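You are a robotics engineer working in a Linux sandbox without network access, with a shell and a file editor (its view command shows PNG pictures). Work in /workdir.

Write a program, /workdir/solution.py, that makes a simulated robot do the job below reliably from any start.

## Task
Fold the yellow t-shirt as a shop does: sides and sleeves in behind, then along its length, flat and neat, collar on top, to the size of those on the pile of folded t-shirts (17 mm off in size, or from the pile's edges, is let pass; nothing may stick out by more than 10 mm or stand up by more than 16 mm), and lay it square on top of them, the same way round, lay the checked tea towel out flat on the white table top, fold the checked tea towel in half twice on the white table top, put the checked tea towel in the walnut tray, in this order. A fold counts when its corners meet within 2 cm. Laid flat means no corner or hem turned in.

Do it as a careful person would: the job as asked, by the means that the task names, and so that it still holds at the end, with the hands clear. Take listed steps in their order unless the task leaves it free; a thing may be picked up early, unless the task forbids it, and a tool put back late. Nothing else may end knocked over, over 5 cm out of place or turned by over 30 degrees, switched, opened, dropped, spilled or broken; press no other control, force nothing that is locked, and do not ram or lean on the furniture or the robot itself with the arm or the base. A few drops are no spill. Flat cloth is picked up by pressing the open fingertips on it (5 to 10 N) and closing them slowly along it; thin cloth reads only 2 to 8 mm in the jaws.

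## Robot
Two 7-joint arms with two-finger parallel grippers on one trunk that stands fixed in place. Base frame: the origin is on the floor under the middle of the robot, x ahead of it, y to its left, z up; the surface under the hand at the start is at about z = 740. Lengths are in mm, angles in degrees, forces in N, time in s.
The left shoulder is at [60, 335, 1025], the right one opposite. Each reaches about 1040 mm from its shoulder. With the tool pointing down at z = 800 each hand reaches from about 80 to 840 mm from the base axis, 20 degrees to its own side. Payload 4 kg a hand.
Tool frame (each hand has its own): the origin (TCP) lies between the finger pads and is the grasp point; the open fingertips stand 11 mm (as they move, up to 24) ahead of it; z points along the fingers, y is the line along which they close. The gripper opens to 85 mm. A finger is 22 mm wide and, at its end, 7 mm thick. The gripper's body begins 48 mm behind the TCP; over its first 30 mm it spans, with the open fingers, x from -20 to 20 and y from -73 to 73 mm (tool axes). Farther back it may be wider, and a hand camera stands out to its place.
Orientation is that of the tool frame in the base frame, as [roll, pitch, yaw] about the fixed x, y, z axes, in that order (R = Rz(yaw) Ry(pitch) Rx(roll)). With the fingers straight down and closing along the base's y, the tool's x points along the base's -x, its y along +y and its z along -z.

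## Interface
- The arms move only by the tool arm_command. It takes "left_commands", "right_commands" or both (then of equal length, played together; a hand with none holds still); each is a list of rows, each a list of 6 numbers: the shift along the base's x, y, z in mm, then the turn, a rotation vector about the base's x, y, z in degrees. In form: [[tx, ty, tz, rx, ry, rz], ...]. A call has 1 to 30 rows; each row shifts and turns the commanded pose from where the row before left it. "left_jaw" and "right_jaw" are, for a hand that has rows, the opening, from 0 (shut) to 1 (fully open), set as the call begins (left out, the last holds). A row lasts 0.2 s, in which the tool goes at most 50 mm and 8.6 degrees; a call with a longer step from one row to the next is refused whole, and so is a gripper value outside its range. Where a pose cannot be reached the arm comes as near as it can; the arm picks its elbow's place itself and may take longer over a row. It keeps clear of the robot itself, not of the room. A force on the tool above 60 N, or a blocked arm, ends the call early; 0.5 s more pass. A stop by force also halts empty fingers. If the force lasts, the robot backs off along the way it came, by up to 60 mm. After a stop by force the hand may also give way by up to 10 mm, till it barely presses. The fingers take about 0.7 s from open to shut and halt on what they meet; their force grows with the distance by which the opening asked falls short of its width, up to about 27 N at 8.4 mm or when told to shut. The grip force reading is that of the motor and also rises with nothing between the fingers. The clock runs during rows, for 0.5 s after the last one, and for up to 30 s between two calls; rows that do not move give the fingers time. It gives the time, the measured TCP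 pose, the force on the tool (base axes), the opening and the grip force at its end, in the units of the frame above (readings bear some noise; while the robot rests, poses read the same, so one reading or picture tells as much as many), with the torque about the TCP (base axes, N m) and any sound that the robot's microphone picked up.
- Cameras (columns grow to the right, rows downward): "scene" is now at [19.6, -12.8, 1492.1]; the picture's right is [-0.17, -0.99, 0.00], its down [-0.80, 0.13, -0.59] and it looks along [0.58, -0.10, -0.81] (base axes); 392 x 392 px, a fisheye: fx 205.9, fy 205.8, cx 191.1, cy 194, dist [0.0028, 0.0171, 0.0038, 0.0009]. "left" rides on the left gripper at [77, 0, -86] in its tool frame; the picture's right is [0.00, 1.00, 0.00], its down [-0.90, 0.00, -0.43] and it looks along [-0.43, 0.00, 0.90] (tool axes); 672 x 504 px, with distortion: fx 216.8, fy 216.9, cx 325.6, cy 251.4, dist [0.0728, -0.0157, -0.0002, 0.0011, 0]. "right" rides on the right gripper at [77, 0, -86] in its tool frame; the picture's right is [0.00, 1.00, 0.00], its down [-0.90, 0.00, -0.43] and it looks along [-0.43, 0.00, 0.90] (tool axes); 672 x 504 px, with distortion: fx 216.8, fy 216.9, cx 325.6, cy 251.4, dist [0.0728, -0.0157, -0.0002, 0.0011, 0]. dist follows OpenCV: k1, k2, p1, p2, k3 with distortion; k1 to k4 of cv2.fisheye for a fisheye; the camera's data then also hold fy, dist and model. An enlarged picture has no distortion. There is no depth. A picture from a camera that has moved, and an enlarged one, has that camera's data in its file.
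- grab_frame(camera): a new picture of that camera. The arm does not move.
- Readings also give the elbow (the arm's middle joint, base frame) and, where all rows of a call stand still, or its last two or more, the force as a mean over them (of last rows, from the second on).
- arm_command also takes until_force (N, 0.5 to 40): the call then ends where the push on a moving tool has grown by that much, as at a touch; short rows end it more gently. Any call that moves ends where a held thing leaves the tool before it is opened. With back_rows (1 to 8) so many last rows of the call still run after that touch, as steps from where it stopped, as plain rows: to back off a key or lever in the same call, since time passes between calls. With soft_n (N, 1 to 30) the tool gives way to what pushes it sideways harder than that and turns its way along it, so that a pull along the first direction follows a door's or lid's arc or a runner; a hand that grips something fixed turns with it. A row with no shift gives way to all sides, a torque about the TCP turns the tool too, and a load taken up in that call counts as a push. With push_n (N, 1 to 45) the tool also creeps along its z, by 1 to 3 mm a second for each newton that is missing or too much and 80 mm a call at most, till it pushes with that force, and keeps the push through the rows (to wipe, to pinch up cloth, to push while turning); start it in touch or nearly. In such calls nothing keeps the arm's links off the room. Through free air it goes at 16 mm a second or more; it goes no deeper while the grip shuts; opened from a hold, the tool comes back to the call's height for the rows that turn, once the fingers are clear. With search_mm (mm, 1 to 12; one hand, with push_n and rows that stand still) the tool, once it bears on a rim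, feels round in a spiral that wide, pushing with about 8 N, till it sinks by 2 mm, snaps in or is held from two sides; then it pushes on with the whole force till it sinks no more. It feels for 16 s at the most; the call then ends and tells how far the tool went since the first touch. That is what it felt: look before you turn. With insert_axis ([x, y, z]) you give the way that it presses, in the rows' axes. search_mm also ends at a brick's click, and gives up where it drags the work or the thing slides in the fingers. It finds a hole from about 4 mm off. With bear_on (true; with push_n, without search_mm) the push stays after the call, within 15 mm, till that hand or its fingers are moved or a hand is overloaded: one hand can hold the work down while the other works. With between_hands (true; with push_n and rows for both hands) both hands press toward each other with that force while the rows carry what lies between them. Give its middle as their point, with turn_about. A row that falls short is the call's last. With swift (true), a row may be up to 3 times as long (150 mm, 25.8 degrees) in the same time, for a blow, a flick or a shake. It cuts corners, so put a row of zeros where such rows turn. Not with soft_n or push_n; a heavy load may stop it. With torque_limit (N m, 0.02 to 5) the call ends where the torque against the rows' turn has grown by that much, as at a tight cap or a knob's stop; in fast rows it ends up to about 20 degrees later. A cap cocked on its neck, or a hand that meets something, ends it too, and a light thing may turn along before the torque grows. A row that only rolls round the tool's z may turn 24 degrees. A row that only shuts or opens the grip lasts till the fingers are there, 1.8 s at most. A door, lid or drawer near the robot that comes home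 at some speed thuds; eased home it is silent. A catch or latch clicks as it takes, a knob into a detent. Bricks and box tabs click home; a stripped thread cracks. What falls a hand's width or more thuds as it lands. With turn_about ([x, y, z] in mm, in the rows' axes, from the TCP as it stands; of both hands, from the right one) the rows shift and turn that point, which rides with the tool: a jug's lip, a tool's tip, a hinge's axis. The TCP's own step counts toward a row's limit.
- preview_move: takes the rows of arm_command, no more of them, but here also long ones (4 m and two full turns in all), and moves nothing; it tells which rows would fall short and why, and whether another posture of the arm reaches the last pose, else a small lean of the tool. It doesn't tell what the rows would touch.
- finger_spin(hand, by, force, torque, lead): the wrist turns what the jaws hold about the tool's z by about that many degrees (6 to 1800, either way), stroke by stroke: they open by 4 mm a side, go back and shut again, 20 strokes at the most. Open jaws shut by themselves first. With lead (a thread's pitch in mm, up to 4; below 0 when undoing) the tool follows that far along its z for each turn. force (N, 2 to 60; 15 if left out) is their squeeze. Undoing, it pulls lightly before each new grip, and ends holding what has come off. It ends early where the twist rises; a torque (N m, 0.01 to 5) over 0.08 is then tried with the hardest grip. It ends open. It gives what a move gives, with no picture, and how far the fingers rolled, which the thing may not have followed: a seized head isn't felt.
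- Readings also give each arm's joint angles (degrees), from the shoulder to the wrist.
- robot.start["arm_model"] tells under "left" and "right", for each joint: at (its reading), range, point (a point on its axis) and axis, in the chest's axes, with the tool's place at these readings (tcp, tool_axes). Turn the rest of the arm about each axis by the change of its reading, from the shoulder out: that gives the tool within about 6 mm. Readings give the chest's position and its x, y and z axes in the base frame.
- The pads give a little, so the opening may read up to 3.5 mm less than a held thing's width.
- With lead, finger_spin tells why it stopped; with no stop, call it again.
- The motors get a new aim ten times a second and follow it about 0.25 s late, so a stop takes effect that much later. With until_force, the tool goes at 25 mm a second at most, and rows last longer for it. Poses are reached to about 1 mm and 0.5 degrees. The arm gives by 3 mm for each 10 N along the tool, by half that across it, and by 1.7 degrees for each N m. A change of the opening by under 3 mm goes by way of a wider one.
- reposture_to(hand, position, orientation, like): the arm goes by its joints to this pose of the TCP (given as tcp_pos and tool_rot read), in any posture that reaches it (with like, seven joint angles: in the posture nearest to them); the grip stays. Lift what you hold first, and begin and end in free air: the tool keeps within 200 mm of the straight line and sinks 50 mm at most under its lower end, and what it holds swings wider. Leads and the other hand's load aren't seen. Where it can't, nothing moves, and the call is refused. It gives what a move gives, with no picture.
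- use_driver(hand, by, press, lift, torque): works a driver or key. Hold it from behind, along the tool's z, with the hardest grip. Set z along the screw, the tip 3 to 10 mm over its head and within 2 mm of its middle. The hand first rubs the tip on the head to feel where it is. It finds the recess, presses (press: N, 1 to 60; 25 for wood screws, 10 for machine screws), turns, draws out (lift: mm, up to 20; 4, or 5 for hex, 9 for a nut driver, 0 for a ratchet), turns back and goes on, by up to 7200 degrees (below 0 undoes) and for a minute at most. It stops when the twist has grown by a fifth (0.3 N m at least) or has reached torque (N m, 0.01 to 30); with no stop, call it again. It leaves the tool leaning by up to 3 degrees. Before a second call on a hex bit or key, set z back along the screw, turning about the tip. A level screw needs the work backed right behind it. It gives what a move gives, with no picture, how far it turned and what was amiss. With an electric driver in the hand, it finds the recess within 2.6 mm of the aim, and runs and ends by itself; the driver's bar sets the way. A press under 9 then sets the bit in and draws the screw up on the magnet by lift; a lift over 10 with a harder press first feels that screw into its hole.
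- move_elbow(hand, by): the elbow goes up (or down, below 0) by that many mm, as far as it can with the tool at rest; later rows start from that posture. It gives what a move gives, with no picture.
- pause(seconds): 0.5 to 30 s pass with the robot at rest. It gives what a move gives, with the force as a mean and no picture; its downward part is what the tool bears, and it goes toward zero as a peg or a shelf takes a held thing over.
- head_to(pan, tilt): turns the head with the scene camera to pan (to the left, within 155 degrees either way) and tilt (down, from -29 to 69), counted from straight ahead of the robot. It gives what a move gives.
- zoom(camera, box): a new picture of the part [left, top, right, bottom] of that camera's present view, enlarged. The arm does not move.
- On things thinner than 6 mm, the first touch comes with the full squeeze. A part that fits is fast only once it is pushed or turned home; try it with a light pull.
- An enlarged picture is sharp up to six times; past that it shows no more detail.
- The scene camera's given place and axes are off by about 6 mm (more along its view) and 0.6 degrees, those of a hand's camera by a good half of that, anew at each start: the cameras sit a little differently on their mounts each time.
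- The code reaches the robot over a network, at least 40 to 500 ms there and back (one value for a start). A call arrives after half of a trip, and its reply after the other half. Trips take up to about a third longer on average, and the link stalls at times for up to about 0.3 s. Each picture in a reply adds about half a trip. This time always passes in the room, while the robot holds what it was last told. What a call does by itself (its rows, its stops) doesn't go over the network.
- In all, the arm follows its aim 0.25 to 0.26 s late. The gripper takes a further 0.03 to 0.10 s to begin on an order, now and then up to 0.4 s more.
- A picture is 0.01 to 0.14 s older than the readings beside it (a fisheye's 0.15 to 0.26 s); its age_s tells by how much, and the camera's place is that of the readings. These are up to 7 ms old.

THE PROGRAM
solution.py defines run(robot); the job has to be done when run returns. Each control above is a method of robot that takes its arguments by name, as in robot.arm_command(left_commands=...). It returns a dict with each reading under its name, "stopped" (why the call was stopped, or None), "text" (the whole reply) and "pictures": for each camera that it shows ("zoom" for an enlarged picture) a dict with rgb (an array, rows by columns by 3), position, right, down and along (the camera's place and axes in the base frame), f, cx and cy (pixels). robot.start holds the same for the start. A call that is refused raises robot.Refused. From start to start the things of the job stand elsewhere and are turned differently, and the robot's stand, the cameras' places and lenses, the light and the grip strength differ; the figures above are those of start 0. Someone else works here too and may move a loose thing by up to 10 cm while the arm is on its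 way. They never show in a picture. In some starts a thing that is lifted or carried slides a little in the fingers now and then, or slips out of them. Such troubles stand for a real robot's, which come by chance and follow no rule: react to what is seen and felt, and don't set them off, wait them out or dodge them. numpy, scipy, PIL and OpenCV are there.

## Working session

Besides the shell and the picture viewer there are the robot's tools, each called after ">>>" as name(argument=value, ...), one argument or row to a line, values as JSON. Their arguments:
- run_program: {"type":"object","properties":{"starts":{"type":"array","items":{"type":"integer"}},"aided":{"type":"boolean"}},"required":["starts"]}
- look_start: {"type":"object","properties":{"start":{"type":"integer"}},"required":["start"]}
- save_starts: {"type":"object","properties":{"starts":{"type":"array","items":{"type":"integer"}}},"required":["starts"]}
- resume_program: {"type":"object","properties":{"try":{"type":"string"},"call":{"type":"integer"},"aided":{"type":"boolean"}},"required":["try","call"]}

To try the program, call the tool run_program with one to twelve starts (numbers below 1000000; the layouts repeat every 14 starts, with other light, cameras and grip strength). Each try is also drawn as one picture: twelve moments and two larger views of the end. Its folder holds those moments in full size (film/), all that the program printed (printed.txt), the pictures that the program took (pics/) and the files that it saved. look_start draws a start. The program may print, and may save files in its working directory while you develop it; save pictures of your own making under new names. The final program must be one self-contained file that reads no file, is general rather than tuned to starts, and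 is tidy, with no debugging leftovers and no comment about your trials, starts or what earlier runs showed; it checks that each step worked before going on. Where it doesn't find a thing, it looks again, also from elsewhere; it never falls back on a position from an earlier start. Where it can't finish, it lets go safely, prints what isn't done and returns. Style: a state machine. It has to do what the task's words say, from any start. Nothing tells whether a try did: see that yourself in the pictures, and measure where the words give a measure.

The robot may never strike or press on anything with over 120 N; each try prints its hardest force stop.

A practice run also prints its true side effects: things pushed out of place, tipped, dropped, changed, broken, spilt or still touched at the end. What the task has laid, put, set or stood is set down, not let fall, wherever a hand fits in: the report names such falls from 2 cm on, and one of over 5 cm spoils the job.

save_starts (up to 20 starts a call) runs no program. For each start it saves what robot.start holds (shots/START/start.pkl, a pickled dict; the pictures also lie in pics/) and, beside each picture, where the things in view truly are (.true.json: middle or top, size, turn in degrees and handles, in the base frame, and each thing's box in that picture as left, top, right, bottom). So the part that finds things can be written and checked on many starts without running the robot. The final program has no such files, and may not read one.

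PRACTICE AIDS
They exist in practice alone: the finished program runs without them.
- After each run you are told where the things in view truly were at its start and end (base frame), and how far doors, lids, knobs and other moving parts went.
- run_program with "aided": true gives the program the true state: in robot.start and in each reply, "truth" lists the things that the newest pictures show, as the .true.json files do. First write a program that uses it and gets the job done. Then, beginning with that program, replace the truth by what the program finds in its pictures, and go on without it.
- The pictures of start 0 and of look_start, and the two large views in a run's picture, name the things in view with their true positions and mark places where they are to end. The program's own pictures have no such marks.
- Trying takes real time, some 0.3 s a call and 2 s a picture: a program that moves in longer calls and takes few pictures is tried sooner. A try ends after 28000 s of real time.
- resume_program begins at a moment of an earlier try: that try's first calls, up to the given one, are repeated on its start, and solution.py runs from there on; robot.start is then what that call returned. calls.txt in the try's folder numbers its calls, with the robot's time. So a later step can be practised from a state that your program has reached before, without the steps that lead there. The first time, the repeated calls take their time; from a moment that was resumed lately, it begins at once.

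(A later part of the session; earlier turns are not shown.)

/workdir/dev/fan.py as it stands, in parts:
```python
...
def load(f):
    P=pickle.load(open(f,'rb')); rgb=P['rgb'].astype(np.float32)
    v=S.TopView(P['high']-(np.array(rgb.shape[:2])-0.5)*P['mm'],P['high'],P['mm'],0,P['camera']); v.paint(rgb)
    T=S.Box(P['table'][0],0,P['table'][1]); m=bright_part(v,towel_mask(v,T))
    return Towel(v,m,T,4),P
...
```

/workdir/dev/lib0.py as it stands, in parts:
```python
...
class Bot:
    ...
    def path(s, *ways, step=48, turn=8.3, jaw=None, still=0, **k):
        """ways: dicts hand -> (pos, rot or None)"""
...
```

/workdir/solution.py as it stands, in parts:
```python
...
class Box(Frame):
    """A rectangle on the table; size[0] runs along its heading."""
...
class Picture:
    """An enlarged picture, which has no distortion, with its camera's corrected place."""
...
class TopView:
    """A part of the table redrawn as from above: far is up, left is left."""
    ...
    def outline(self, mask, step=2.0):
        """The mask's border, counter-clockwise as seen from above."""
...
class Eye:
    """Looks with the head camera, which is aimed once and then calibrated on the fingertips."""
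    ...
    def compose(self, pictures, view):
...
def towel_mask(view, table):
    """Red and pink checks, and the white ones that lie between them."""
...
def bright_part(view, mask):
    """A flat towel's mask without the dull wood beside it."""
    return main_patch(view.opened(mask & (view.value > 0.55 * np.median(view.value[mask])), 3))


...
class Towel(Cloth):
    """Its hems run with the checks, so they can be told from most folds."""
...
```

View /workdir/viz/m.jpg

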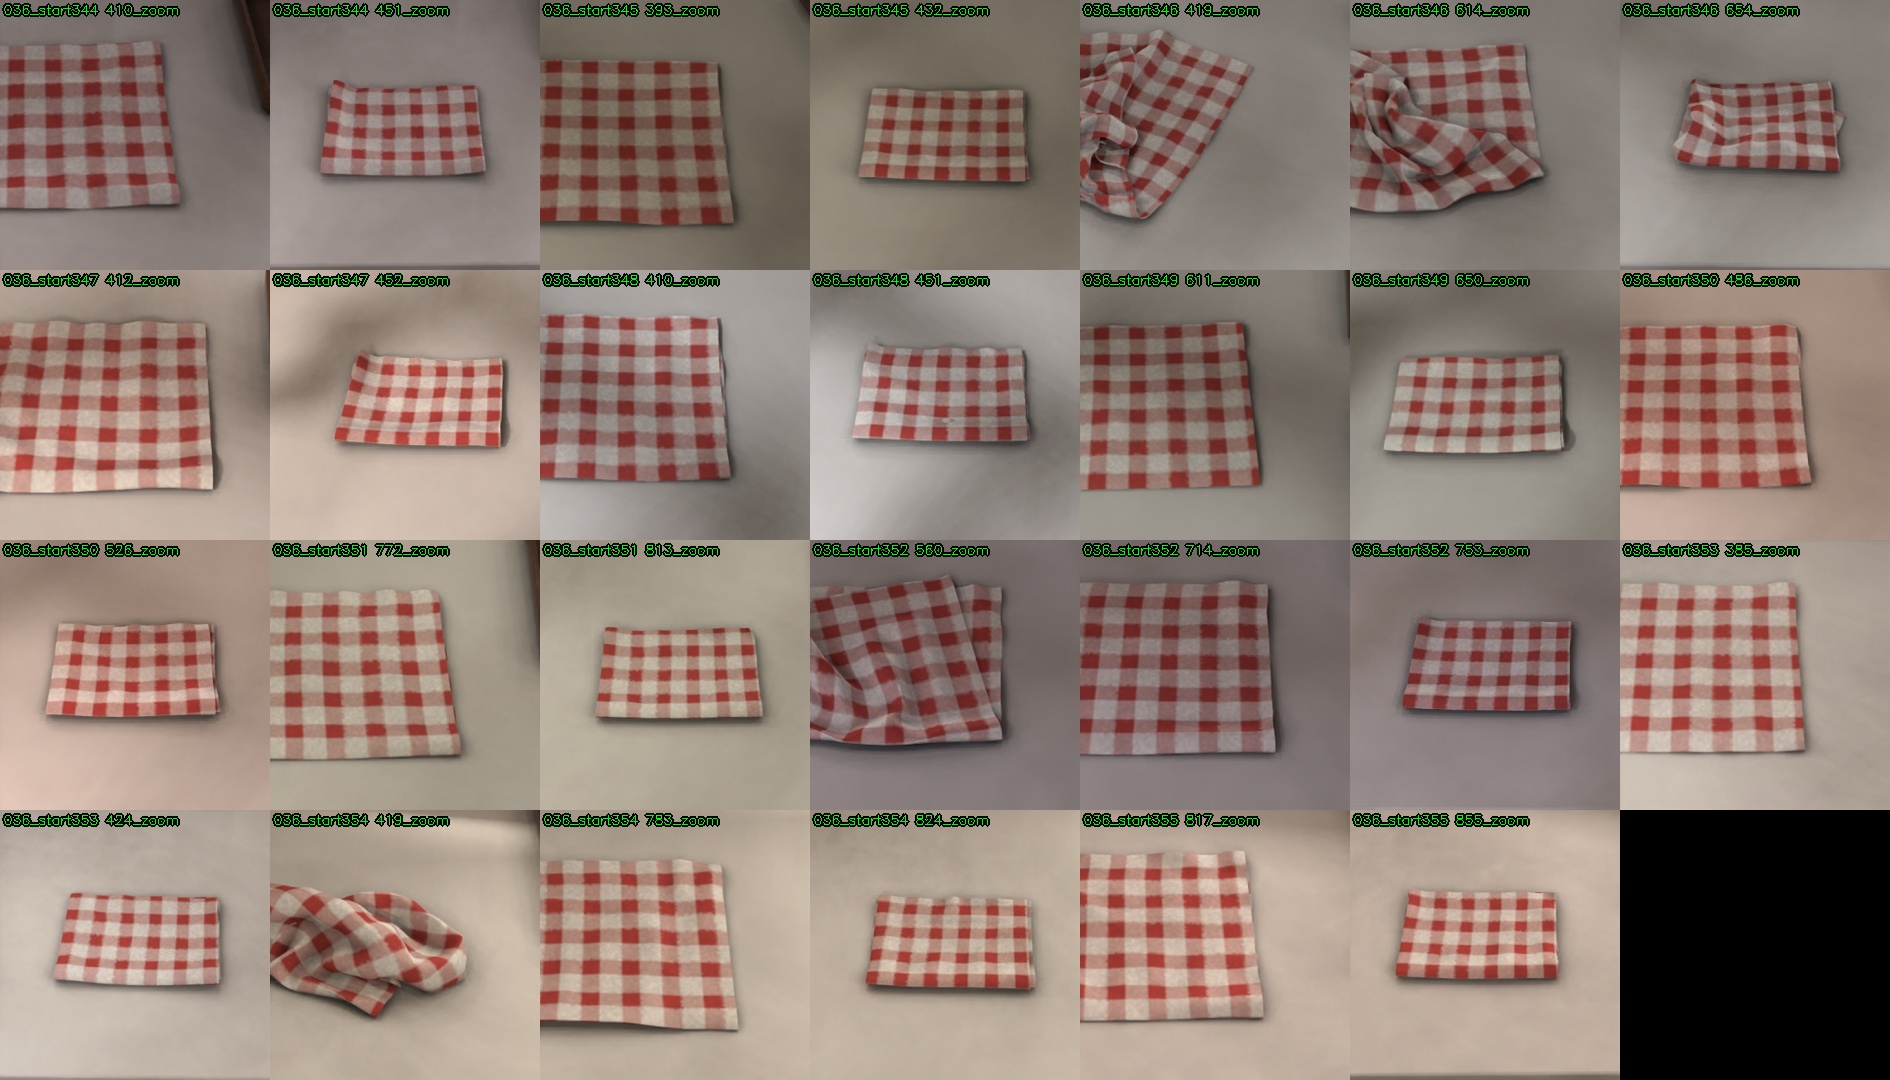

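```bash
cd /workdir; cat > dev/rv.py <<'E'
import sys,json,glob; sys.path.insert(0,'/workdir')
from solution import *
import solution as S
YC=[-40,-40,110,-90,-190,-40,-40,10,-90,-40,-190,110,-90,110]
class A: table_z=740.
def pic(d,n):
    j=json.load(open('%s/pics/%03d_zoom.json'%(d,n))); j={k:np.array(v) if isinstance(v,list) else v for k,v in j.items()}
    j['rgb']=cv2.imread('%s/pics/%03d_zoom.png'%(d,n))[:,:,::-1].copy(); return Picture(j,np.zeros(6))
def view(d,n):
    e=Eye.__new__(Eye); e.arms=A; e.grey=None; s=int(d[-3:]); T=Box((699,YC[s%14]),0,(690,1190)); p=pic(d,n); cam=p.position-[0,0,740]
    v=e.compose([p],TopView(np.array([290,-290.]),(1100,500),2,0,cam)); b=v.outline(towel_mask(v,T)); lo,hi=b.min(0)-40,b.max(0)+40
    k=np.ceil((hi-lo)/[412,330]).prod(); ps=[]
    for i in range(int(k)):
        try: q=pic(d,n+1+i)
        except OSError: break
        ps.append(q)
    v=e.compose(ps+([p] if len(ps)<k else []),TopView(lo,hi,1,0,cam)); return Towel(v,bright_part(v,towel_mask(v,T)),T,4)
if __name__=='__main__':
    ims=[]
    for s,n in ((346,418),(346,613),(352,559),(354,418)):
        t=view('runs/036_start%d'%s,n); print(s,t.centre.round(),t.view.high); im=np.clip(t.view.rgb[:,:,::-1]*170,0,255).astype(np.uint8); ims.append(np.pad(im,((0,480),(0,480),(0,0)))[:420,:470])
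    cv2.imwrite('viz/m.jpg',np.hstack(ims))
E
cat runs/036_start346/pics/418_zoom.json; python3 dev/rv.py; grep -n "bear_on" src_021/*.py src_023/*.py dev/e*.py | cut -c1-200; grep -A8 "def skim" runs/032_start245/solution.py | grep jaws; grep -h -A2 "bear_on" runs/022*/log.txt | head -12 | cut -c1-200; grep -h "left the tool" runs/03[0-3]*/log.txt | cut -c1-160| head -3
```

```text
{"position": [24.7, -0.1, 1497.4], "right": [-0.0012, -1.0, 0.0], "down": [-0.7665, 0.0009, -0.6423], "along": [0.6423, -0.0008, -0.7665], "f": 269.9, "cx": 221.6, "cy": 176.4, "age_s": 0.178}346 [640.  32.] [798.38254537 190.89292751]
346 [668.   2.] [818.88545067 187.28903399]
352 [680. 110.] [834.36337043 308.99752375]
354 [704. -40.] [825.43731887 180.5532198 ]
src_023/f_handling.py:298:        plan = self.touch([np.array(tracks[0])[[0, 1, 0]], np.array(tracks[1])[[0, 0, 1]]], 30, bear_on=True)
src_023/f_handling.py:303:        arms.bear([first], self.HOLD_DOWN, bear_on=True)
26 arm_command real 2.9 (61) sim 207.2 rows 3 {'push_n': 6.0, 'bear_on': True} 
      l [703.2, 328.4, 765.3] F[-0.2, -0.2, 2.8] w0.0 g22 q[6, 61, 14, 59, -14, 61, -88]
      r [463.8, 318.8, 766.9] F[0.3, -0.4, 2.2] w0.0 g24 q[50, 74, -23, 32, 17, 65, 29]
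27 arm_command real 3.9 (65) sim 208.4 rows 3 {'push_n': 6.0, 'bear_on': True} 
      l [703.2, 328.4, 765.2] F[-0.9, -0.2, 5.7] w0.0 g21 q[6, 61, 14, 59, -14, 61, -88]
      r [463.8, 319.2, 766.9] F[0.0, -1.3, 5.6] w0.0 g24 q[50, 74, -23, 32, 17, 65, 29]
```

View /workdir/viz/m.jpg

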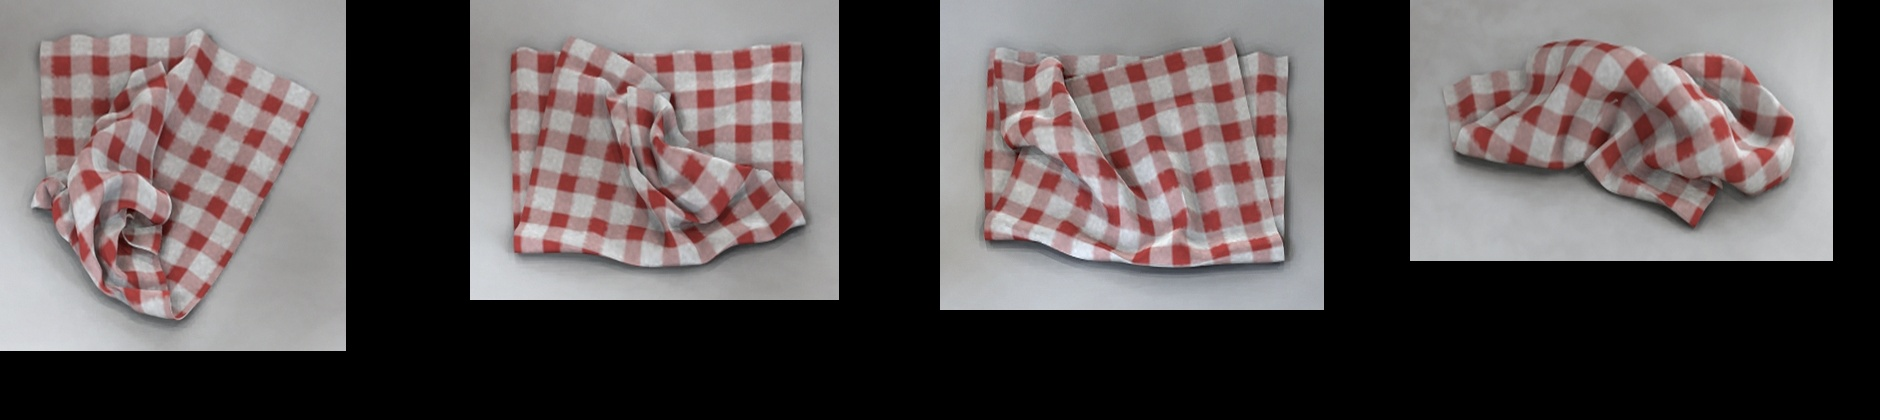

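```bash
cd /workdir; ls src dev | head -80; grep -n "def skim" -A62 src/f_handling.py; cat dev/e18.py
```

```text
dev:
common.py
corr4.pkl
cz.py
e1.py
e10.py
e11.py
e12.py
e13.py
e14.py
e15.py
e16.py
e17.py
e18.py
e2.py
e3.py
e4.py
e5.py
e6.py
e7.py
e8.py
e9.py
fake.py
fake2.py
fake3.py
fake4.py
fake5.py
fake6.py
fan.py
grips.py
harness.py
lg.sh
lib0.py
off.py
p.py
r.py
r.sh
rv.py
s.sh
sh.py
st.py
t1.py
t2.py
t3.py
t4.py
t5.py
t6.py
t7.py
t8.py
tl.sh
topm.py
w.py

src:
a_geometry.py
b_motion.py
c_vision.py
d_towel_vision.py
e_shirt_vision.py
f_handling.py
g_job.py
427:    def skim(self, hand, corner, depth, height):
428-        """Brush out just over a far corner of the folded towel, to lay it down, while the other hand holds it."""
429-        arms = self.arms
430-        holding, = set(HANDS) - {hand}
431-        held = corner - [0.7 * depth, SIDE[hand] * TOWEL_SIZE[1] / 2]
432-        out = unit(corner - held)
433-
434-        def brush(beyond, above, **extra):
435-            return {hand: pose(corner + beyond * out, height + above, heading(out) - 90 * SIDE[hand]), **extra}
436-
437-        starts = {**brush(-48, 0), holding: pose(held, height, 90 * SIDE[holding], (0, 17 * SIDE[hand]))}
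438-        for heights in ((70, 20), (3, 3)):
439-            arms.hover(starts, 8, *heights)
440-        arms.bear([holding], 2 * self.DRAG, bear_on=True)
441-        arms.move(brush(-48, 0), brush(22, 0, step=5), until_force=self.DRAG)
442-        arms.move({**brush(26, 70), holding: raised(arms.at[holding], 70)})
443-
444-    def lift_over_rim(self, starts, ends):
445-        """Hang a folded cloth from its overhanging end and draw it into the tray over the far rim."""
446-        self.take_by_sides(starts, TWO_LAYERS, 0)
447-        # shift ahead, height, roll, tilt
448-        up = [(starts, 10, 18, 15, 53), (starts, 50, 80, 50, 66), (starts, 115, 170, 80, 73), (ends, 205, 170, 80, 73)]
449-        down = [(ends, 205, 122, 80, 73), (ends, 150, 120, 70, 71), (ends, 108, 100, 50, 64), (ends, 72, 62, 25, 52),
450-                (ends, 50, 34, 5, 42), (ends, 0, TRAY_FLOOR + 8, 3, 38)]
451-        for ways in (up, down):
452-            self.arms.check_hold(HANDS)
453-            self.arms.move(*(from_sides(points + [shift, 0], *rest, step=25) for points, shift, *rest in ways))
454-        self.leave_by_sides(35)
455-
456-    def set_down(self):
457-        """Lower what the hands hold onto the table, let go and clear them."""
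458-        arms = self.arms
459-        arms.sync()
460-        shut = [hand for hand in HANDS if arms.jaws[hand] == 0]
461-        high = [hand for hand in shut if arms.holds(hand) and arms.at[hand][2] > 30]
462-        if high and self.zone:
463-            with contextlib.suppress(Setback):
464-                arms.withdraw([hand for hand in HANDS if not arms.holds(hand)])
465-                middle = np.mean([arms.at[hand][:2] for hand in high], axis=0)
466-                shift = self.spot(320, 120) - middle
467-                over = {hand: np.r_[arms.at[hand][:2] + shift, 330, arms.at[hand][3], 0, 0] for hand in high}
468-                low = {hand: p + pose((-110, 0), 65 - p[2], 0) for hand, p in over.items()}
469-                arms.move(over, low)
470-                arms.move({hand: raised(p, -55) for hand, p in low.items()}, until_force=4)
471-        with contextlib.suppress(Setback):
472-            if shut:
473-                arms.move(jaws=dict.fromkeys(shut, 28), rest=2)
474-            arms.move({hand: raised(arms.at[hand], 100) for hand in HANDS})
475-        for hand in sorted(HANDS, key=lambda hand: -SIDE[hand] * arms.at[hand][1]):
476-            with contextlib.suppress(Setback):
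477-                arms.withdraw([hand])
478-                continue
479-            with contextlib.suppress(Setback):
480-                arms.reset_posture(hand)
481-
482-
483-def lean_apart(span):
484-    """How far two hands lean apart to have room side by side."""
485-    return np.interp(span, [140, 260], [15, 0])
486-
487-
488-def from_sides(points, height, roll=0, tilt=45, **extra):
489-    """The way at which the hands point inward at two points (left, right), rolled about the line between them."""
class J(TowelJob):
    def quick(self):
        b = self.bench; b.state = 'q'; self.arms.withdraw(); b.calibrate(); v = b.overview(); b.pile_height = 42
        self.tray_home = b.see_tray(v); self.pile_home = b.see_pile(v); b.choose_zone()
    def fetch_tray(self): raise Stop('end')
def exp(robot):
    j = J(robot); j.quick(); a = j.arms; b = j.bench; skim = b.skim
    def rel(tag):
        b.eye.picture(np.array([[450, -100, 740], [800, 250, 740.]])); b.state = tag; j.res()
    def logged(*x): rel('preskim'); skim(*x); rel('posskim')
    b.skim = logged
    b.skim('left', np.array([771, 198.]), 218, 6); b.skim('right', np.array([759.5, -91]), 218, 6)
    j.run('check_fold')
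```

```bash
cd /workdir; grep -n "def check_fold" -B2 -A50 src/*.py; grep -n "def quarter_towel" -A50 src/g*.py; grep -n "def halve_towel" -A45 src/g*.py
```

```text
src/g_job.py-525-        return True
src/g_job.py-526-
src/g_job.py:527:    def check_fold(self):
src/g_job.py-528-        """See that the layers lie on each other: a corner that missed would make the outline larger."""
src/g_job.py-529-        towel = self.see_folded_towel()
src/g_job.py-530-        folds = int((towel.area < np.array([0.7, 0.36]) * TOWEL_SIZE.prod()).sum())
src/g_job.py-531-        if folds > self.folds:
src/g_job.py-532-            del self.tries["side grip"]
src/g_job.py-533-        self.folds = folds
src/g_job.py-534-        across = folds == 1 and self.lies_across()
src/g_job.py-535-        self.best_area, self.last_held = 1.1 * towel.area, towel.end(180 if across else 90)
src/g_job.py-536-        size = np.sort(self.folded_size())[::-1]
src/g_job.py-537-        excess = bounding_box(towel.border, towel.box.angle).size - size
src/g_job.py-538-        self.note("folded?", towel.box.size - size, excess, towel.side_lengths() - size, towel.corner_losses())
src/g_job.py-539-        if self.fault(excess.max() > 18 or (towel.box.size - size).min() < -17
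src/g_job.py-540-                      or self.bench.tray.beyond(towel.border).min() < 0 or self.tries["side grip"] > 2, "towel's fold"):
src/g_job.py-541-            return "clear_tray"
src/g_job.py-542-        self.mark(3, folds == 2)
src/g_job.py-543-        self.slide_towel(20 if across else self.overhang())
src/g_job.py-544-        return "edge_towel"
src/g_job.py-545-
src/g_job.py-546-    def side_grips(self):
src/g_job.py-547-        """The points before the table's edge at which the towel is taken, left and right; deeper after a miss."""
src/g_job.py-548-        edge = Frame(self.bench.spot(-self.EDGE_GRIP), 0)
src/g_job.py-549-        depth = self.bench.SIDE_GRIP + 5 * self.tries["side grip"]
src/g_job.py-550-        self.tries["side grip"] += 1
src/g_job.py-551-        spare = (20, 20 if self.folds else 250)
src/g_job.py-552-        return edge.world([[0, self.towel.side(edge, sign, spare)[0][1] - depth * sign] for sign in (1, -1)])
src/g_job.py-553-
src/g_job.py-554-    def tray_goal(self):
src/g_job.py-555-        return np.array([self.bench.spot(245)[0], self.towel.centre[1], 90])
src/g_job.py-556-
src/g_job.py-557-    def tray_ready(self):
src/g_job.py-558-        tray = self.bench.tray
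src/g_job.py-559-        return norm(tray.origin - self.tray_goal()[:2]) < 45 and abs(wrap(tray.angle - 90, 180)) < 4
src/g_job.py-560-
src/g_job.py-561-    def edge_towel(self):
src/g_job.py-562-        """Slide the folded towel till its near end overhangs the table's edge."""
src/g_job.py-563-        self.see_folded_towel()
src/g_job.py-564-        if self.slide_towel(self.overhang()):
src/g_job.py-565-            return "edge_towel" if self.may_try("slide", 8) else "clear_tray"
src/g_job.py-566-        del self.tries["slide"]
src/g_job.py-567-        return ("halve_towel", "quarter_towel", "load_tray" if self.tray_ready() else "fetch_tray")[self.folds]
src/g_job.py-568-
src/g_job.py-569-    def halve_towel(self):
src/g_job.py-570-        """Turn the overhanging hem over onto the far one, corners onto corners."""
src/g_job.py-571-        grips, near, far = self.side_grips(), self.towel.end(180), self.towel.end(0)
src/g_job.py-572-        length = np.average([(far - grips)[:, 0].mean() + 6, TOWEL_SIZE[0] - 6], weights=[1, 3])
src/g_job.py-573-        way = np.c_[length + np.clip(near[:, 0] - grips[:, 0], -10, 4), (far - near)[:, 1].mean() + [0, 2]]
src/g_job.py-574-        corners = self.bench.fold_over(self.towel.view, grips, grips + way, ONE_LAYER)
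src/g_job.py-575-        for hand in HANDS:
src/g_job.py-576-            self.bench.skim(hand, corners[hand], TOWEL_SIZE[0] / 2, 6)
src/g_job.py-577-        return "check_fold"
579:    def quarter_towel(self):
580-        """Turn the overhanging end of the halved towel over onto the far one."""
581-        towel, grips = self.towel, self.side_grips()
582-        to_far_end = towel.box.origin[0] + towel.box.size[0] / 2 - grips[:, 0]
583-        length = to_far_end + 1 + 0.35 * (to_far_end - TOWEL_SIZE[1])
584-        slant = towel.side(Frame((0, 0), 0), -1, (15, 15))[0][0] * TOWEL_SIZE[1]
585-        corners = self.bench.fold_over(towel.view, grips, grips + np.c_[length, slant - [2, 0]], TWO_LAYERS)
586-        self.bench.skim("right", corners["right"], TOWEL_SIZE[1] / 2, 9)
587-        return "check_fold"
588-
589-    def fetch_tray(self):
590-        """Slide the tray up behind the folded towel."""
591-        self.bench.see_tray()
592-        if self.tray_ready():
593-            return "edge_towel"
594-        self.bench.slide_tray([self.tray_goal()])
595-        return "fetch_tray"
596-
597-    def load_tray(self):
598-        """Hang the towel from its last fold and lay it on the tray's floor."""
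599-        grips = self.side_grips()
600-        self.bench.lift_over_rim(grips, grips + self.bench.tray.origin - [68, 0] - grips.mean(axis=0))
601-        return "check_towel"
602-
603-    def check_towel(self):
604-        """See that the towel lies within the tray's rims and is still folded."""
605-        tray = self.bench.see_tray()
606-        view, mask = self.bench.look("towel")
607-        border = Cloth(view, bright_part(view, mask), TRAY_FLOOR + 3, TRAY_FLOOR + 9).border
608-        excess = bounding_box(border, fit_box(border).angle).size - TOWEL_SIZE / 2
609-        self.note("in tray?", tray.beyond(border).max(), excess)
610-        if self.fault(tray.beyond(border).max() > 0 or excess.max() > 18 or excess.min() < -30, "towel in the tray"):
611-            return "clear_tray"
612-        self.mark(4)
613-        return "return_tray"
614-
615-    def clear_tray(self):
616-        """Get a towel that is to be folded anew off the tray."""
617-        bench, towel = self.bench, self.see_towel()
618-        self.mark(3, False)
619-        if bench.tray.beyond(towel.border).min() > 0:
620-            return "park_tray"
621-        bench.lift_off(towel, bench.tray, TRAY_HEIGHT)
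622-        self.best_area = 0
623-        return "clear_tray"
624-
625-    def return_tray(self):
626-        bench, home = self.bench, self.tray_home
627-        tray = bench.see_tray()
628-        self.note("tray from home", tray.origin - home.origin, wrap(tray.angle - home.angle, 180))
629-        if norm(tray.origin - home.origin) > 20 or abs(wrap(tray.angle - home.angle, 180)) > 10:
569:    def halve_towel(self):
570-        """Turn the overhanging hem over onto the far one, corners onto corners."""
571-        grips, near, far = self.side_grips(), self.towel.end(180), self.towel.end(0)
572-        length = np.average([(far - grips)[:, 0].mean() + 6, TOWEL_SIZE[0] - 6], weights=[1, 3])
573-        way = np.c_[length + np.clip(near[:, 0] - grips[:, 0], -10, 4), (far - near)[:, 1].mean() + [0, 2]]
574-        corners = self.bench.fold_over(self.towel.view, grips, grips + way, ONE_LAYER)
575-        for hand in HANDS:
576-            self.bench.skim(hand, corners[hand], TOWEL_SIZE[0] / 2, 6)
577-        return "check_fold"
578-
579-    def quarter_towel(self):
580-        """Turn the overhanging end of the halved towel over onto the far one."""
581-        towel, grips = self.towel, self.side_grips()
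582-        to_far_end = towel.box.origin[0] + towel.box.size[0] / 2 - grips[:, 0]
583-        length = to_far_end + 1 + 0.35 * (to_far_end - TOWEL_SIZE[1])
584-        slant = towel.side(Frame((0, 0), 0), -1, (15, 15))[0][0] * TOWEL_SIZE[1]
585-        corners = self.bench.fold_over(towel.view, grips, grips + np.c_[length, slant - [2, 0]], TWO_LAYERS)
586-        self.bench.skim("right", corners["right"], TOWEL_SIZE[1] / 2, 9)
587-        return "check_fold"
588-
589-    def fetch_tray(self):
590-        """Slide the tray up behind the folded towel."""
591-        self.bench.see_tray()
592-        if self.tray_ready():
593-            return "edge_towel"
594-        self.bench.slide_tray([self.tray_goal()])
595-        return "fetch_tray"
596-
597-    def load_tray(self):
598-        """Hang the towel from its last fold and lay it on the tray's floor."""
599-        grips = self.side_grips()
600-        self.bench.lift_over_rim(grips, grips + self.bench.tray.origin - [68, 0] - grips.mean(axis=0))
601-        return "check_towel"
602-
603-    def check_towel(self):
604-        """See that the towel lies within the tray's rims and is still folded."""
605-        tray = self.bench.see_tray()
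606-        view, mask = self.bench.look("towel")
607-        border = Cloth(view, bright_part(view, mask), TRAY_FLOOR + 3, TRAY_FLOOR + 9).border
608-        excess = bounding_box(border, fit_box(border).angle).size - TOWEL_SIZE / 2
609-        self.note("in tray?", tray.beyond(border).max(), excess)
610-        if self.fault(tray.beyond(border).max() > 0 or excess.max() > 18 or excess.min() < -30, "towel in the tray"):
611-            return "clear_tray"
612-        self.mark(4)
613-        return "return_tray"
614-
```

```bash
cd /workdir; grep -n "def hover" -A32 src/b_motion.py; grep -n "def bear" -A22 src/b_motion.py; grep -n "def tug" -A22 src/f_handling.py; grep -n "def move" -A50 src/b_motion.py; grep -n "def pose" -A8 src/*.py
```

```text
288:    def hover(self, poses, opening, *heights):
289-        self.move(*({hand: raised(p, height) for hand, p in poses.items()} for height in heights),
290-                  jaws=dict.fromkeys(poses, opening), rest=1)
291-        self.sync(poses)
292-
293-    def bear(self, hands, press, **options):
294-        """Let fingertips that nearly touch sink till they press."""
295-        for _ in range(4):
296-            self.move({hand: self.at[hand] for hand in hands}, rest=2, push_n=press, **options)
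297-            if min(self.force(hand)[2] for hand in hands) > 0.4 * press:
298-                break
299-
300-    def pinch(self, poses, opening=36.0, press=7.0):
301-        """Press the open fingertips on the cloth and shut them along it; an empty hand tries wider."""
302-        for wider in (0, 8, 16):
303-            low = {hand: raised(p, 2 - finger_retreat(opening + wider)) for hand, p in poses.items()}
304-            self.move({**low, "step": 5}, until_force=2 * press)
305-            if any(self.at[hand][2] > p[2] + 20 for hand, p in low.items()):
306-                raise Setback("something hard is under the fingers")
307-            self.bear(poses, press)
308-            self.shut(poses, press)
309-            poses = {hand: p for hand, p in poses.items() if not self.holds(hand)}
310-            if not poses:
311-                return
312-            self.move({hand: raised(p, 16) for hand, p in poses.items()},
313-                      jaws=dict.fromkeys(poses, opening + wider + 8), rest=1)
314-        self.check_hold(poses)
315-
316-    def shut(self, hands, press):
317-        self.move(jaws=dict.fromkeys(hands, 0), rest=1, push_n=press)
318-        for _ in range(2):
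319-            weak = [hand for hand in hands if self.reading[hand + "_finger_force"] < FIRM_GRIP]
320-            for opening in (3.2, 0) if weak else ():
293:    def bear(self, hands, press, **options):
294-        """Let fingertips that nearly touch sink till they press."""
295-        for _ in range(4):
296-            self.move({hand: self.at[hand] for hand in hands}, rest=2, push_n=press, **options)
297-            if min(self.force(hand)[2] for hand in hands) > 0.4 * press:
298-                break
299-
300-    def pinch(self, poses, opening=36.0, press=7.0):
301-        """Press the open fingertips on the cloth and shut them along it; an empty hand tries wider."""
302-        for wider in (0, 8, 16):
303-            low = {hand: raised(p, 2 - finger_retreat(opening + wider)) for hand, p in poses.items()}
304-            self.move({**low, "step": 5}, until_force=2 * press)
305-            if any(self.at[hand][2] > p[2] + 20 for hand, p in low.items()):
306-                raise Setback("something hard is under the fingers")
307-            self.bear(poses, press)
308-            self.shut(poses, press)
309-            poses = {hand: p for hand, p in poses.items() if not self.holds(hand)}
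310-            if not poses:
311-                return
312-            self.move({hand: raised(p, 16) for hand, p in poses.items()},
313-                      jaws=dict.fromkeys(poses, opening + wider + 8), rest=1)
314-        self.check_hold(poses)
315-
309:    def tug(self, tracks):
310-        """Press on two points of a cloth and draw them along the table."""
311-        arms = self.arms
312-        plan = arms.choose(tracks, 60)
313-        arms.move(*({hand: raised(track[0], by) for hand, track in plan.items()} for by in (90, 14, 0)),
314-                  jaws=dict.fromkeys(HANDS, 0))
315-        arms.bear(HANDS, 2 * self.DRAG)
316-        arms.slide(plan, self.DRAG)
317-        arms.move({hand: raised(arms.at[hand], 90) for hand in HANDS})
318-
319-    def pat(self, points, yaw, height):
320-        """Press a folded cloth down to a height at some points."""
321-        plan = self.arms.choose([[pose(point, height + above, yaw) for point in points for above in (33, 0, 0, 33)]], 0)
322-        self.arms.hover(as_path(plan)[0], 30, 60)
323-        self.arms.move(*as_path(plan, step=20))
324-
325-    def hung(self, span):
326-        pass
327-
328-    def choose_lift(self, grips, slack, lead):
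329-        """Plan from two pinches to where the hands are side by side; lead had better point ahead then."""
330-        span = max(140, norm(grips[0][0] - grips[1][0]) - 15)
331-        found = []
165:    def move(self, *path, jaws=None, rest=0, **options):
166-        """Follow a path, then rest for some rows. jaws: {hand: opening in mm}, set first."""
167-        jaws = jaws or {}
168-        self.jaws.update(jaws)
169-        hands = [hand for hand in HANDS if hand in jaws or any(hand in way for way in path)]
170-        rows, end = self.rows(path, hands)
171-        rows = {hand: rows[hand] + [[0.0] * 6] * rest for hand in hands}
172-        openings = {hand + "_jaw": float(np.clip(w / FULL_OPENING, 0, 1)) for hand, w in jaws.items()}
173-        for first in range(0, len(rows[hands[0]]), 30):
174-            commands = {hand + "_commands": rows[hand][first:first + 30] for hand in hands}
175-            reply = self.call("arm_command", **commands, **openings, **options)
176-            openings = {}
177-            fell_short = "out of reach" in reply["text"]
178-            if reply["stopped"] or fell_short:
179-                self.sync(hands)
180-                if "until_force" in options and not fell_short:
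181-                    return reply
182-                if path and "left the tool" in reply["text"] and all(self.jaws[hand] for hand in hands):
183-                    return self.move(path[-1], rest=1, **options)
184-                raise Setback(reply["stopped"] or "a hand fell short of its path")
185-        self.at.update(end)
186-        if "push_n" in options:
187-            self.sync(hands)
188-        return self.reading
189-
190-    def can_follow(self, plan):
191-        path = [{hand: raised(track[0], 110) for hand, track in plan.items()}, *as_path(plan)]
192-        for scale in (4, 8, 16):
193-            rows, _ = self.rows(path, list(plan), scale)
194-            if max(map(len, rows.values())) <= 30:
195-                break
196-        reply = self.call("preview_move", **{hand + "_commands": rows[hand][:30] for hand in plan})
197-        return "fall short" not in reply["text"]
198-
199-    def rest_pose(self, hand):
200-        return pose([380, 520 * SIDE[hand]], 260, 0)
201-
202-    def reset_posture(self, hand):
203-        """Go by the joints to the resting pose, with the wrist in the middle of its range."""
204-        place, turn = self.tcp(self.rest_pose(hand))
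205-        self.call("reposture_to", hand=hand, position=place.tolist(),
206-                  orientation=turn.as_euler("xyz", degrees=True).tolist(),
207-                  like=[-30, 12, 0, 102, 0, 66, 30])
208-        self.sync([hand])
209-
210-    def withdraw(self, hands=HANDS):
211-        """Take the hands up and out of the head camera's view."""
212-        away = [hand for hand in hands if norm(self.at[hand] - self.rest_pose(hand)) > 25]
213-        if away:
214-            self.move({hand: raised(self.at[hand], max(0, 130 - self.at[hand][2])) for hand in away},
215-                      {hand: self.rest_pose(hand) for hand in away}, rest=1)
src/b_motion.py:20:def pose(xy, height, yaw, lean=(0.0, 0.0)):
src/b_motion.py-21-    return np.array([xy[0], xy[1], height, yaw, lean[0], lean[1]], float)
src/b_motion.py-22-
src/b_motion.py-23-
src/b_motion.py-24-def raised(p, by):
src/b_motion.py-25-    return p + [0, 0, by, 0, 0, 0]
src/b_motion.py-26-
src/b_motion.py-27-
src/b_motion.py-28-def pointing(lean):
```

```bash
cd /workdir; grep -n "weave" src/*.py; grep -n "def with_checks" -A32 src/d_towel_vision.py; grep -n "^class Towel" -A48 src/d_towel_vision.py; cat dev/fan.py dev/rv.py; grep -n "def see_folded_towel" -A14 src/g_job.py; grep -n "def see_towel" -A18 src/g_job.py
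```

```text
src/d_towel_vision.py:103:        weave = slope ** 4 / (abs(slope) ** 2 + 1e-12)
src/d_towel_vision.py:104:        self.weave = [view.blurred(part, 3) for part in (weave.real, weave.imag, abs(weave))]
src/d_towel_vision.py:123:        real, imaginary, total = (self.view.read(part, strip).sum() for part in self.weave)
120:    def with_checks(self, start, end):
121-        """1 where the checks just inside a stretch of the outline run along it, 0 where they run askew."""
122-        strip = np.linspace(start, end, 40)[:, None] + np.arange(4, 30, 3)[:, None] * left_of(unit(end - start))
123-        real, imaginary, total = (self.view.read(part, strip).sum() for part in self.weave)
124-        askew = wrap(heading([real, imaginary]) / 4 - heading(end - start), 90)
125-        return np.exp(-(askew / 12) ** 2) * min(1.0, np.hypot(real, imaginary) / (0.14 * total + 1e-9))
126-
127-    def corner_likeness(self, tip):
128-        a, b, c, d = self.along(tip, [-70, -14, 14, 70])
129-        square = np.exp(-((wrap(heading(d - c) - heading(b - a)) - 90) / 28) ** 2)
130-        return square * min(self.with_checks(a, b), self.with_checks(c, d))
131-
132-    def hem_likeness(self, first, last):
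133-        """From 0 to 1, how much the outline from one tip to another is straight and runs with the checks."""
134-        start, end = self.border[[first, last]]
135-        between = np.roll(self.border, -first, axis=0)[:(last - first) % len(self.border) + 1]
136-        bulge = -Frame(start, heading(end - start)).local(between)[:, 1]
137-        thirds = between[np.linspace(0, len(between) - 1, 4).astype(int)]
138-        checks = np.mean([self.with_checks(*part) for part in itertools.pairwise(thirds)])
139-        return checks * np.exp(-(bulge.max() / 32) ** 2 - (bulge.min() / 55) ** 2)
140-
141-    def hems(self):
142-        """(score, end, end) for the stretches that may be a whole hem, likeliest first."""
143-        corner = {tip: self.corner_likeness(tip) for tip in self.tips()}
144-        found = []
145-        for first, last in itertools.permutations(corner, 2):
146-            length = norm(self.border[first] - self.border[last])
147-            if 190 < length < TOWEL_SIZE[0] + 20:
148-                whole = np.exp(-(abs(length + 8 - TOWEL_SIZE).min() / 28) ** 2)
149-                ends = corner[first] + corner[last] + 0.7 * whole + length / 1400
150-                found.append((ends * self.hem_likeness(first, last), *self.border[[first, last]]))
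151-        return sorted(found, key=lambda hem: -hem[0])
152-
96:class Towel(Cloth):
97-    """Its hems run with the checks, so they can be told from most folds."""
98-
99-    def __init__(self, view, mask, table, thickness=2.0):
100-        super().__init__(view, with_white_hems(view, mask, table), thickness / 3, thickness)
101-        down, right = np.gradient(view.blurred(np.sqrt(np.clip(view.warmth, 0.02, 1)), 1.5))
102-        slope = (down + 1j * right) * ~view.grown(~self.mask, 4)
103-        weave = slope ** 4 / (abs(slope) ** 2 + 1e-12)
104-        self.weave = [view.blurred(part, 3) for part in (weave.real, weave.imag, abs(weave))]
105-        self.box = fit_box(self.border)
106-        diagonals = ray(self.box.angle + np.arange(45, 360, 90))
107-        self.corners = special.softmax(diagonals @ self.border.T / 2, axis=1) @ self.border
108-
109-    def along(self, index, mm):
110-        """The point that far along the outline from one of its points."""
111-        return self.border[(index + np.round(np.divide(mm, self.STEP)).astype(int)) % len(self.border)]
112-
113-    def tips(self):
114-        """Indices of the points at which the outline turns sharply."""
115-        index = np.arange(len(self.border))
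116-        turn = sum(wrap(heading(self.along(index, mm) - self.border) - heading(self.border - self.along(index, -mm)))
117-                   for mm in (16, 32, 48)) / 3
118-        return index[(turn == ndimage.maximum_filter1d(turn, 41, mode="wrap")) & (turn > 28)]
119-
120-    def with_checks(self, start, end):
121-        """1 where the checks just inside a stretch of the outline run along it, 0 where they run askew."""
122-        strip = np.linspace(start, end, 40)[:, None] + np.arange(4, 30, 3)[:, None] * left_of(unit(end - start))
123-        real, imaginary, total = (self.view.read(part, strip).sum() for part in self.weave)
124-        askew = wrap(heading([real, imaginary]) / 4 - heading(end - start), 90)
125-        return np.exp(-(askew / 12) ** 2) * min(1.0, np.hypot(real, imaginary) / (0.14 * total + 1e-9))
126-
127-    def corner_likeness(self, tip):
128-        a, b, c, d = self.along(tip, [-70, -14, 14, 70])
129-        square = np.exp(-((wrap(heading(d - c) - heading(b - a)) - 90) / 28) ** 2)
130-        return square * min(self.with_checks(a, b), self.with_checks(c, d))
131-
132-    def hem_likeness(self, first, last):
133-        """From 0 to 1, how much the outline from one tip to another is straight and runs with the checks."""
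134-        start, end = self.border[[first, last]]
135-        between = np.roll(self.border, -first, axis=0)[:(last - first) % len(self.border) + 1]
136-        bulge = -Frame(start, heading(end - start)).local(between)[:, 1]
137-        thirds = between[np.linspace(0, len(between) - 1, 4).astype(int)]
138-        checks = np.mean([self.with_checks(*part) for part in itertools.pairwise(thirds)])
139-        return checks * np.exp(-(bulge.max() / 32) ** 2 - (bulge.min() / 55) ** 2)
140-
141-    def hems(self):
142-        """(score, end, end) for the stretches that may be a whole hem, likeliest first."""
143-        corner = {tip: self.corner_likeness(tip) for tip in self.tips()}
144-        found = []
import sys, glob, pickle, numpy as np, cv2
sys.path.insert(0,'/workdir')
import solution as S
from solution import *
def load(f):
    P=pickle.load(open(f,'rb')); rgb=P['rgb'].astype(np.float32)
    v=S.TopView(P['high']-(np.array(rgb.shape[:2])-0.5)*P['mm'],P['high'],P['mm'],0,P['camera']); v.paint(rgb)
    T=S.Box(P['table'][0],0,P['table'][1]); m=bright_part(v,towel_mask(v,T))
    return Towel(v,m,T,4),P
def one(f):
    try: t,P=load(f)
    except Exception as e: return None
    if not P['truth']: return None
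    c=np.array(P['truth']['own_corners']); o=P['truth']['lies_open']
    d=norm((c[:,None]-c)[...,:2]).max() if o<0.36 else max(norm((c[0]-c[3])[:2]),norm((c[1]-c[2])[:2]))
    d3=norm((c[:,None]-c)).max() if o<0.36 else max(norm((c[0]-c[3])),norm((c[1]-c[2])))
    t.weave=None
    return f,o,d,d3,t,c
if __name__=='__main__':
    from multiprocessing import Pool
    fs=sorted(sum([glob.glob('runs/0%d_*/v*check_fold_towel.pkl'%r) for r in (21,23,25,26,27,28,34)],[]))
    with Pool(8) as p: R=[r for r in p.map(one,fs) if r]
    pickle.dump(R,open('/tmp/fan.pkl','wb'))
    for q in (0,1):
        print('quartered' if q else 'halved')
        print(' '.join('%s_%s:%d/%d'%(r[0][6:8],r[0].split('start')[1][:3],r[2],r[3]) for r in R if (r[1]<0.36)==q and r[1]<0.7))
import sys,json,glob; sys.path.insert(0,'/workdir')
from solution import *
import solution as S
YC=[-40,-40,110,-90,-190,-40,-40,10,-90,-40,-190,110,-90,110]
class A: table_z=740.
def pic(d,n):
    j=json.load(open('%s/pics/%03d_zoom.json'%(d,n))); j={k:np.array(v) if isinstance(v,list) else v for k,v in j.items()}
    j['rgb']=cv2.imread('%s/pics/%03d_zoom.png'%(d,n))[:,:,::-1].copy(); return Picture(j,np.zeros(6))
def view(d,n):
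    e=Eye.__new__(Eye); e.arms=A; e.grey=None; s=int(d[-3:]); T=Box((699,YC[s%14]),0,(690,1190)); p=pic(d,n); cam=p.position-[0,0,740]
    v=e.compose([p],TopView(np.array([290,-290.]),(1100,500),2,0,cam)); b=v.outline(towel_mask(v,T)); lo,hi=b.min(0)-40,b.max(0)+40
    k=np.ceil((hi-lo)/[412,330]).prod(); ps=[]
    for i in range(int(k)):
        try: q=pic(d,n+1+i)
        except OSError: break
        ps.append(q)
    v=e.compose(ps+([p] if len(ps)<k else []),TopView(lo,hi,1,0,cam)); return Towel(v,bright_part(v,towel_mask(v,T)),T,4)
if __name__=='__main__':
    ims=[]
    for s,n in ((346,418),(346,613),(352,559),(354,418)):
        t=view('runs/036_start%d'%s,n); print(s,t.centre.round(),t.view.high); im=np.clip(t.view.rgb[:,:,::-1]*170,0,255).astype(np.uint8); ims.append(np.pad(im,((0,480),(0,480),(0,0)))[:420,:470])
    cv2.imwrite('viz/m.jpg',np.hstack(ims))
356:    def see_folded_towel(self):
357-        view, mask = self.bench.look("towel")
358-        self.towel = Towel(view, bright_part(view, mask), self.bench.table, 4)
359-        return self.towel
360-
361-    def lies_open(self, least_area, shortfall, corner_loss):
362-        towel = self.towel
363-        return (towel.area > least_area * TOWEL_SIZE.prod() and (TOWEL_SIZE - towel.side_lengths()).max() < shortfall
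364-                and towel.corner_losses().max() < corner_loss)
365-
366-    def needed_shift(self):
367-        """What takes the open towel wholly onto the table and leaves room for the hands round it."""
368-        overhang = self.bench.spot(0)[0] - self.towel.border[:, 0].min()
369-        room, thing = self.bench.room(self.towel.border)
370-        side = np.sign(self.towel.centre[1] - thing.origin[1])
352:    def see_towel(self):
353-        self.towel = Towel(*self.bench.look("towel"), self.bench.table)
354-        return self.towel
355-
356-    def see_folded_towel(self):
357-        view, mask = self.bench.look("towel")
358-        self.towel = Towel(view, bright_part(view, mask), self.bench.table, 4)
359-        return self.towel
360-
361-    def lies_open(self, least_area, shortfall, corner_loss):
362-        towel = self.towel
363-        return (towel.area > least_area * TOWEL_SIZE.prod() and (TOWEL_SIZE - towel.side_lengths()).max() < shortfall
364-                and towel.corner_losses().max() < corner_loss)
365-
366-    def needed_shift(self):
367-        """What takes the open towel wholly onto the table and leaves room for the hands round it."""
368-        overhang = self.bench.spot(0)[0] - self.towel.border[:, 0].min()
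369-        room, thing = self.bench.room(self.towel.border)
370-        side = np.sign(self.towel.centre[1] - thing.origin[1])
```

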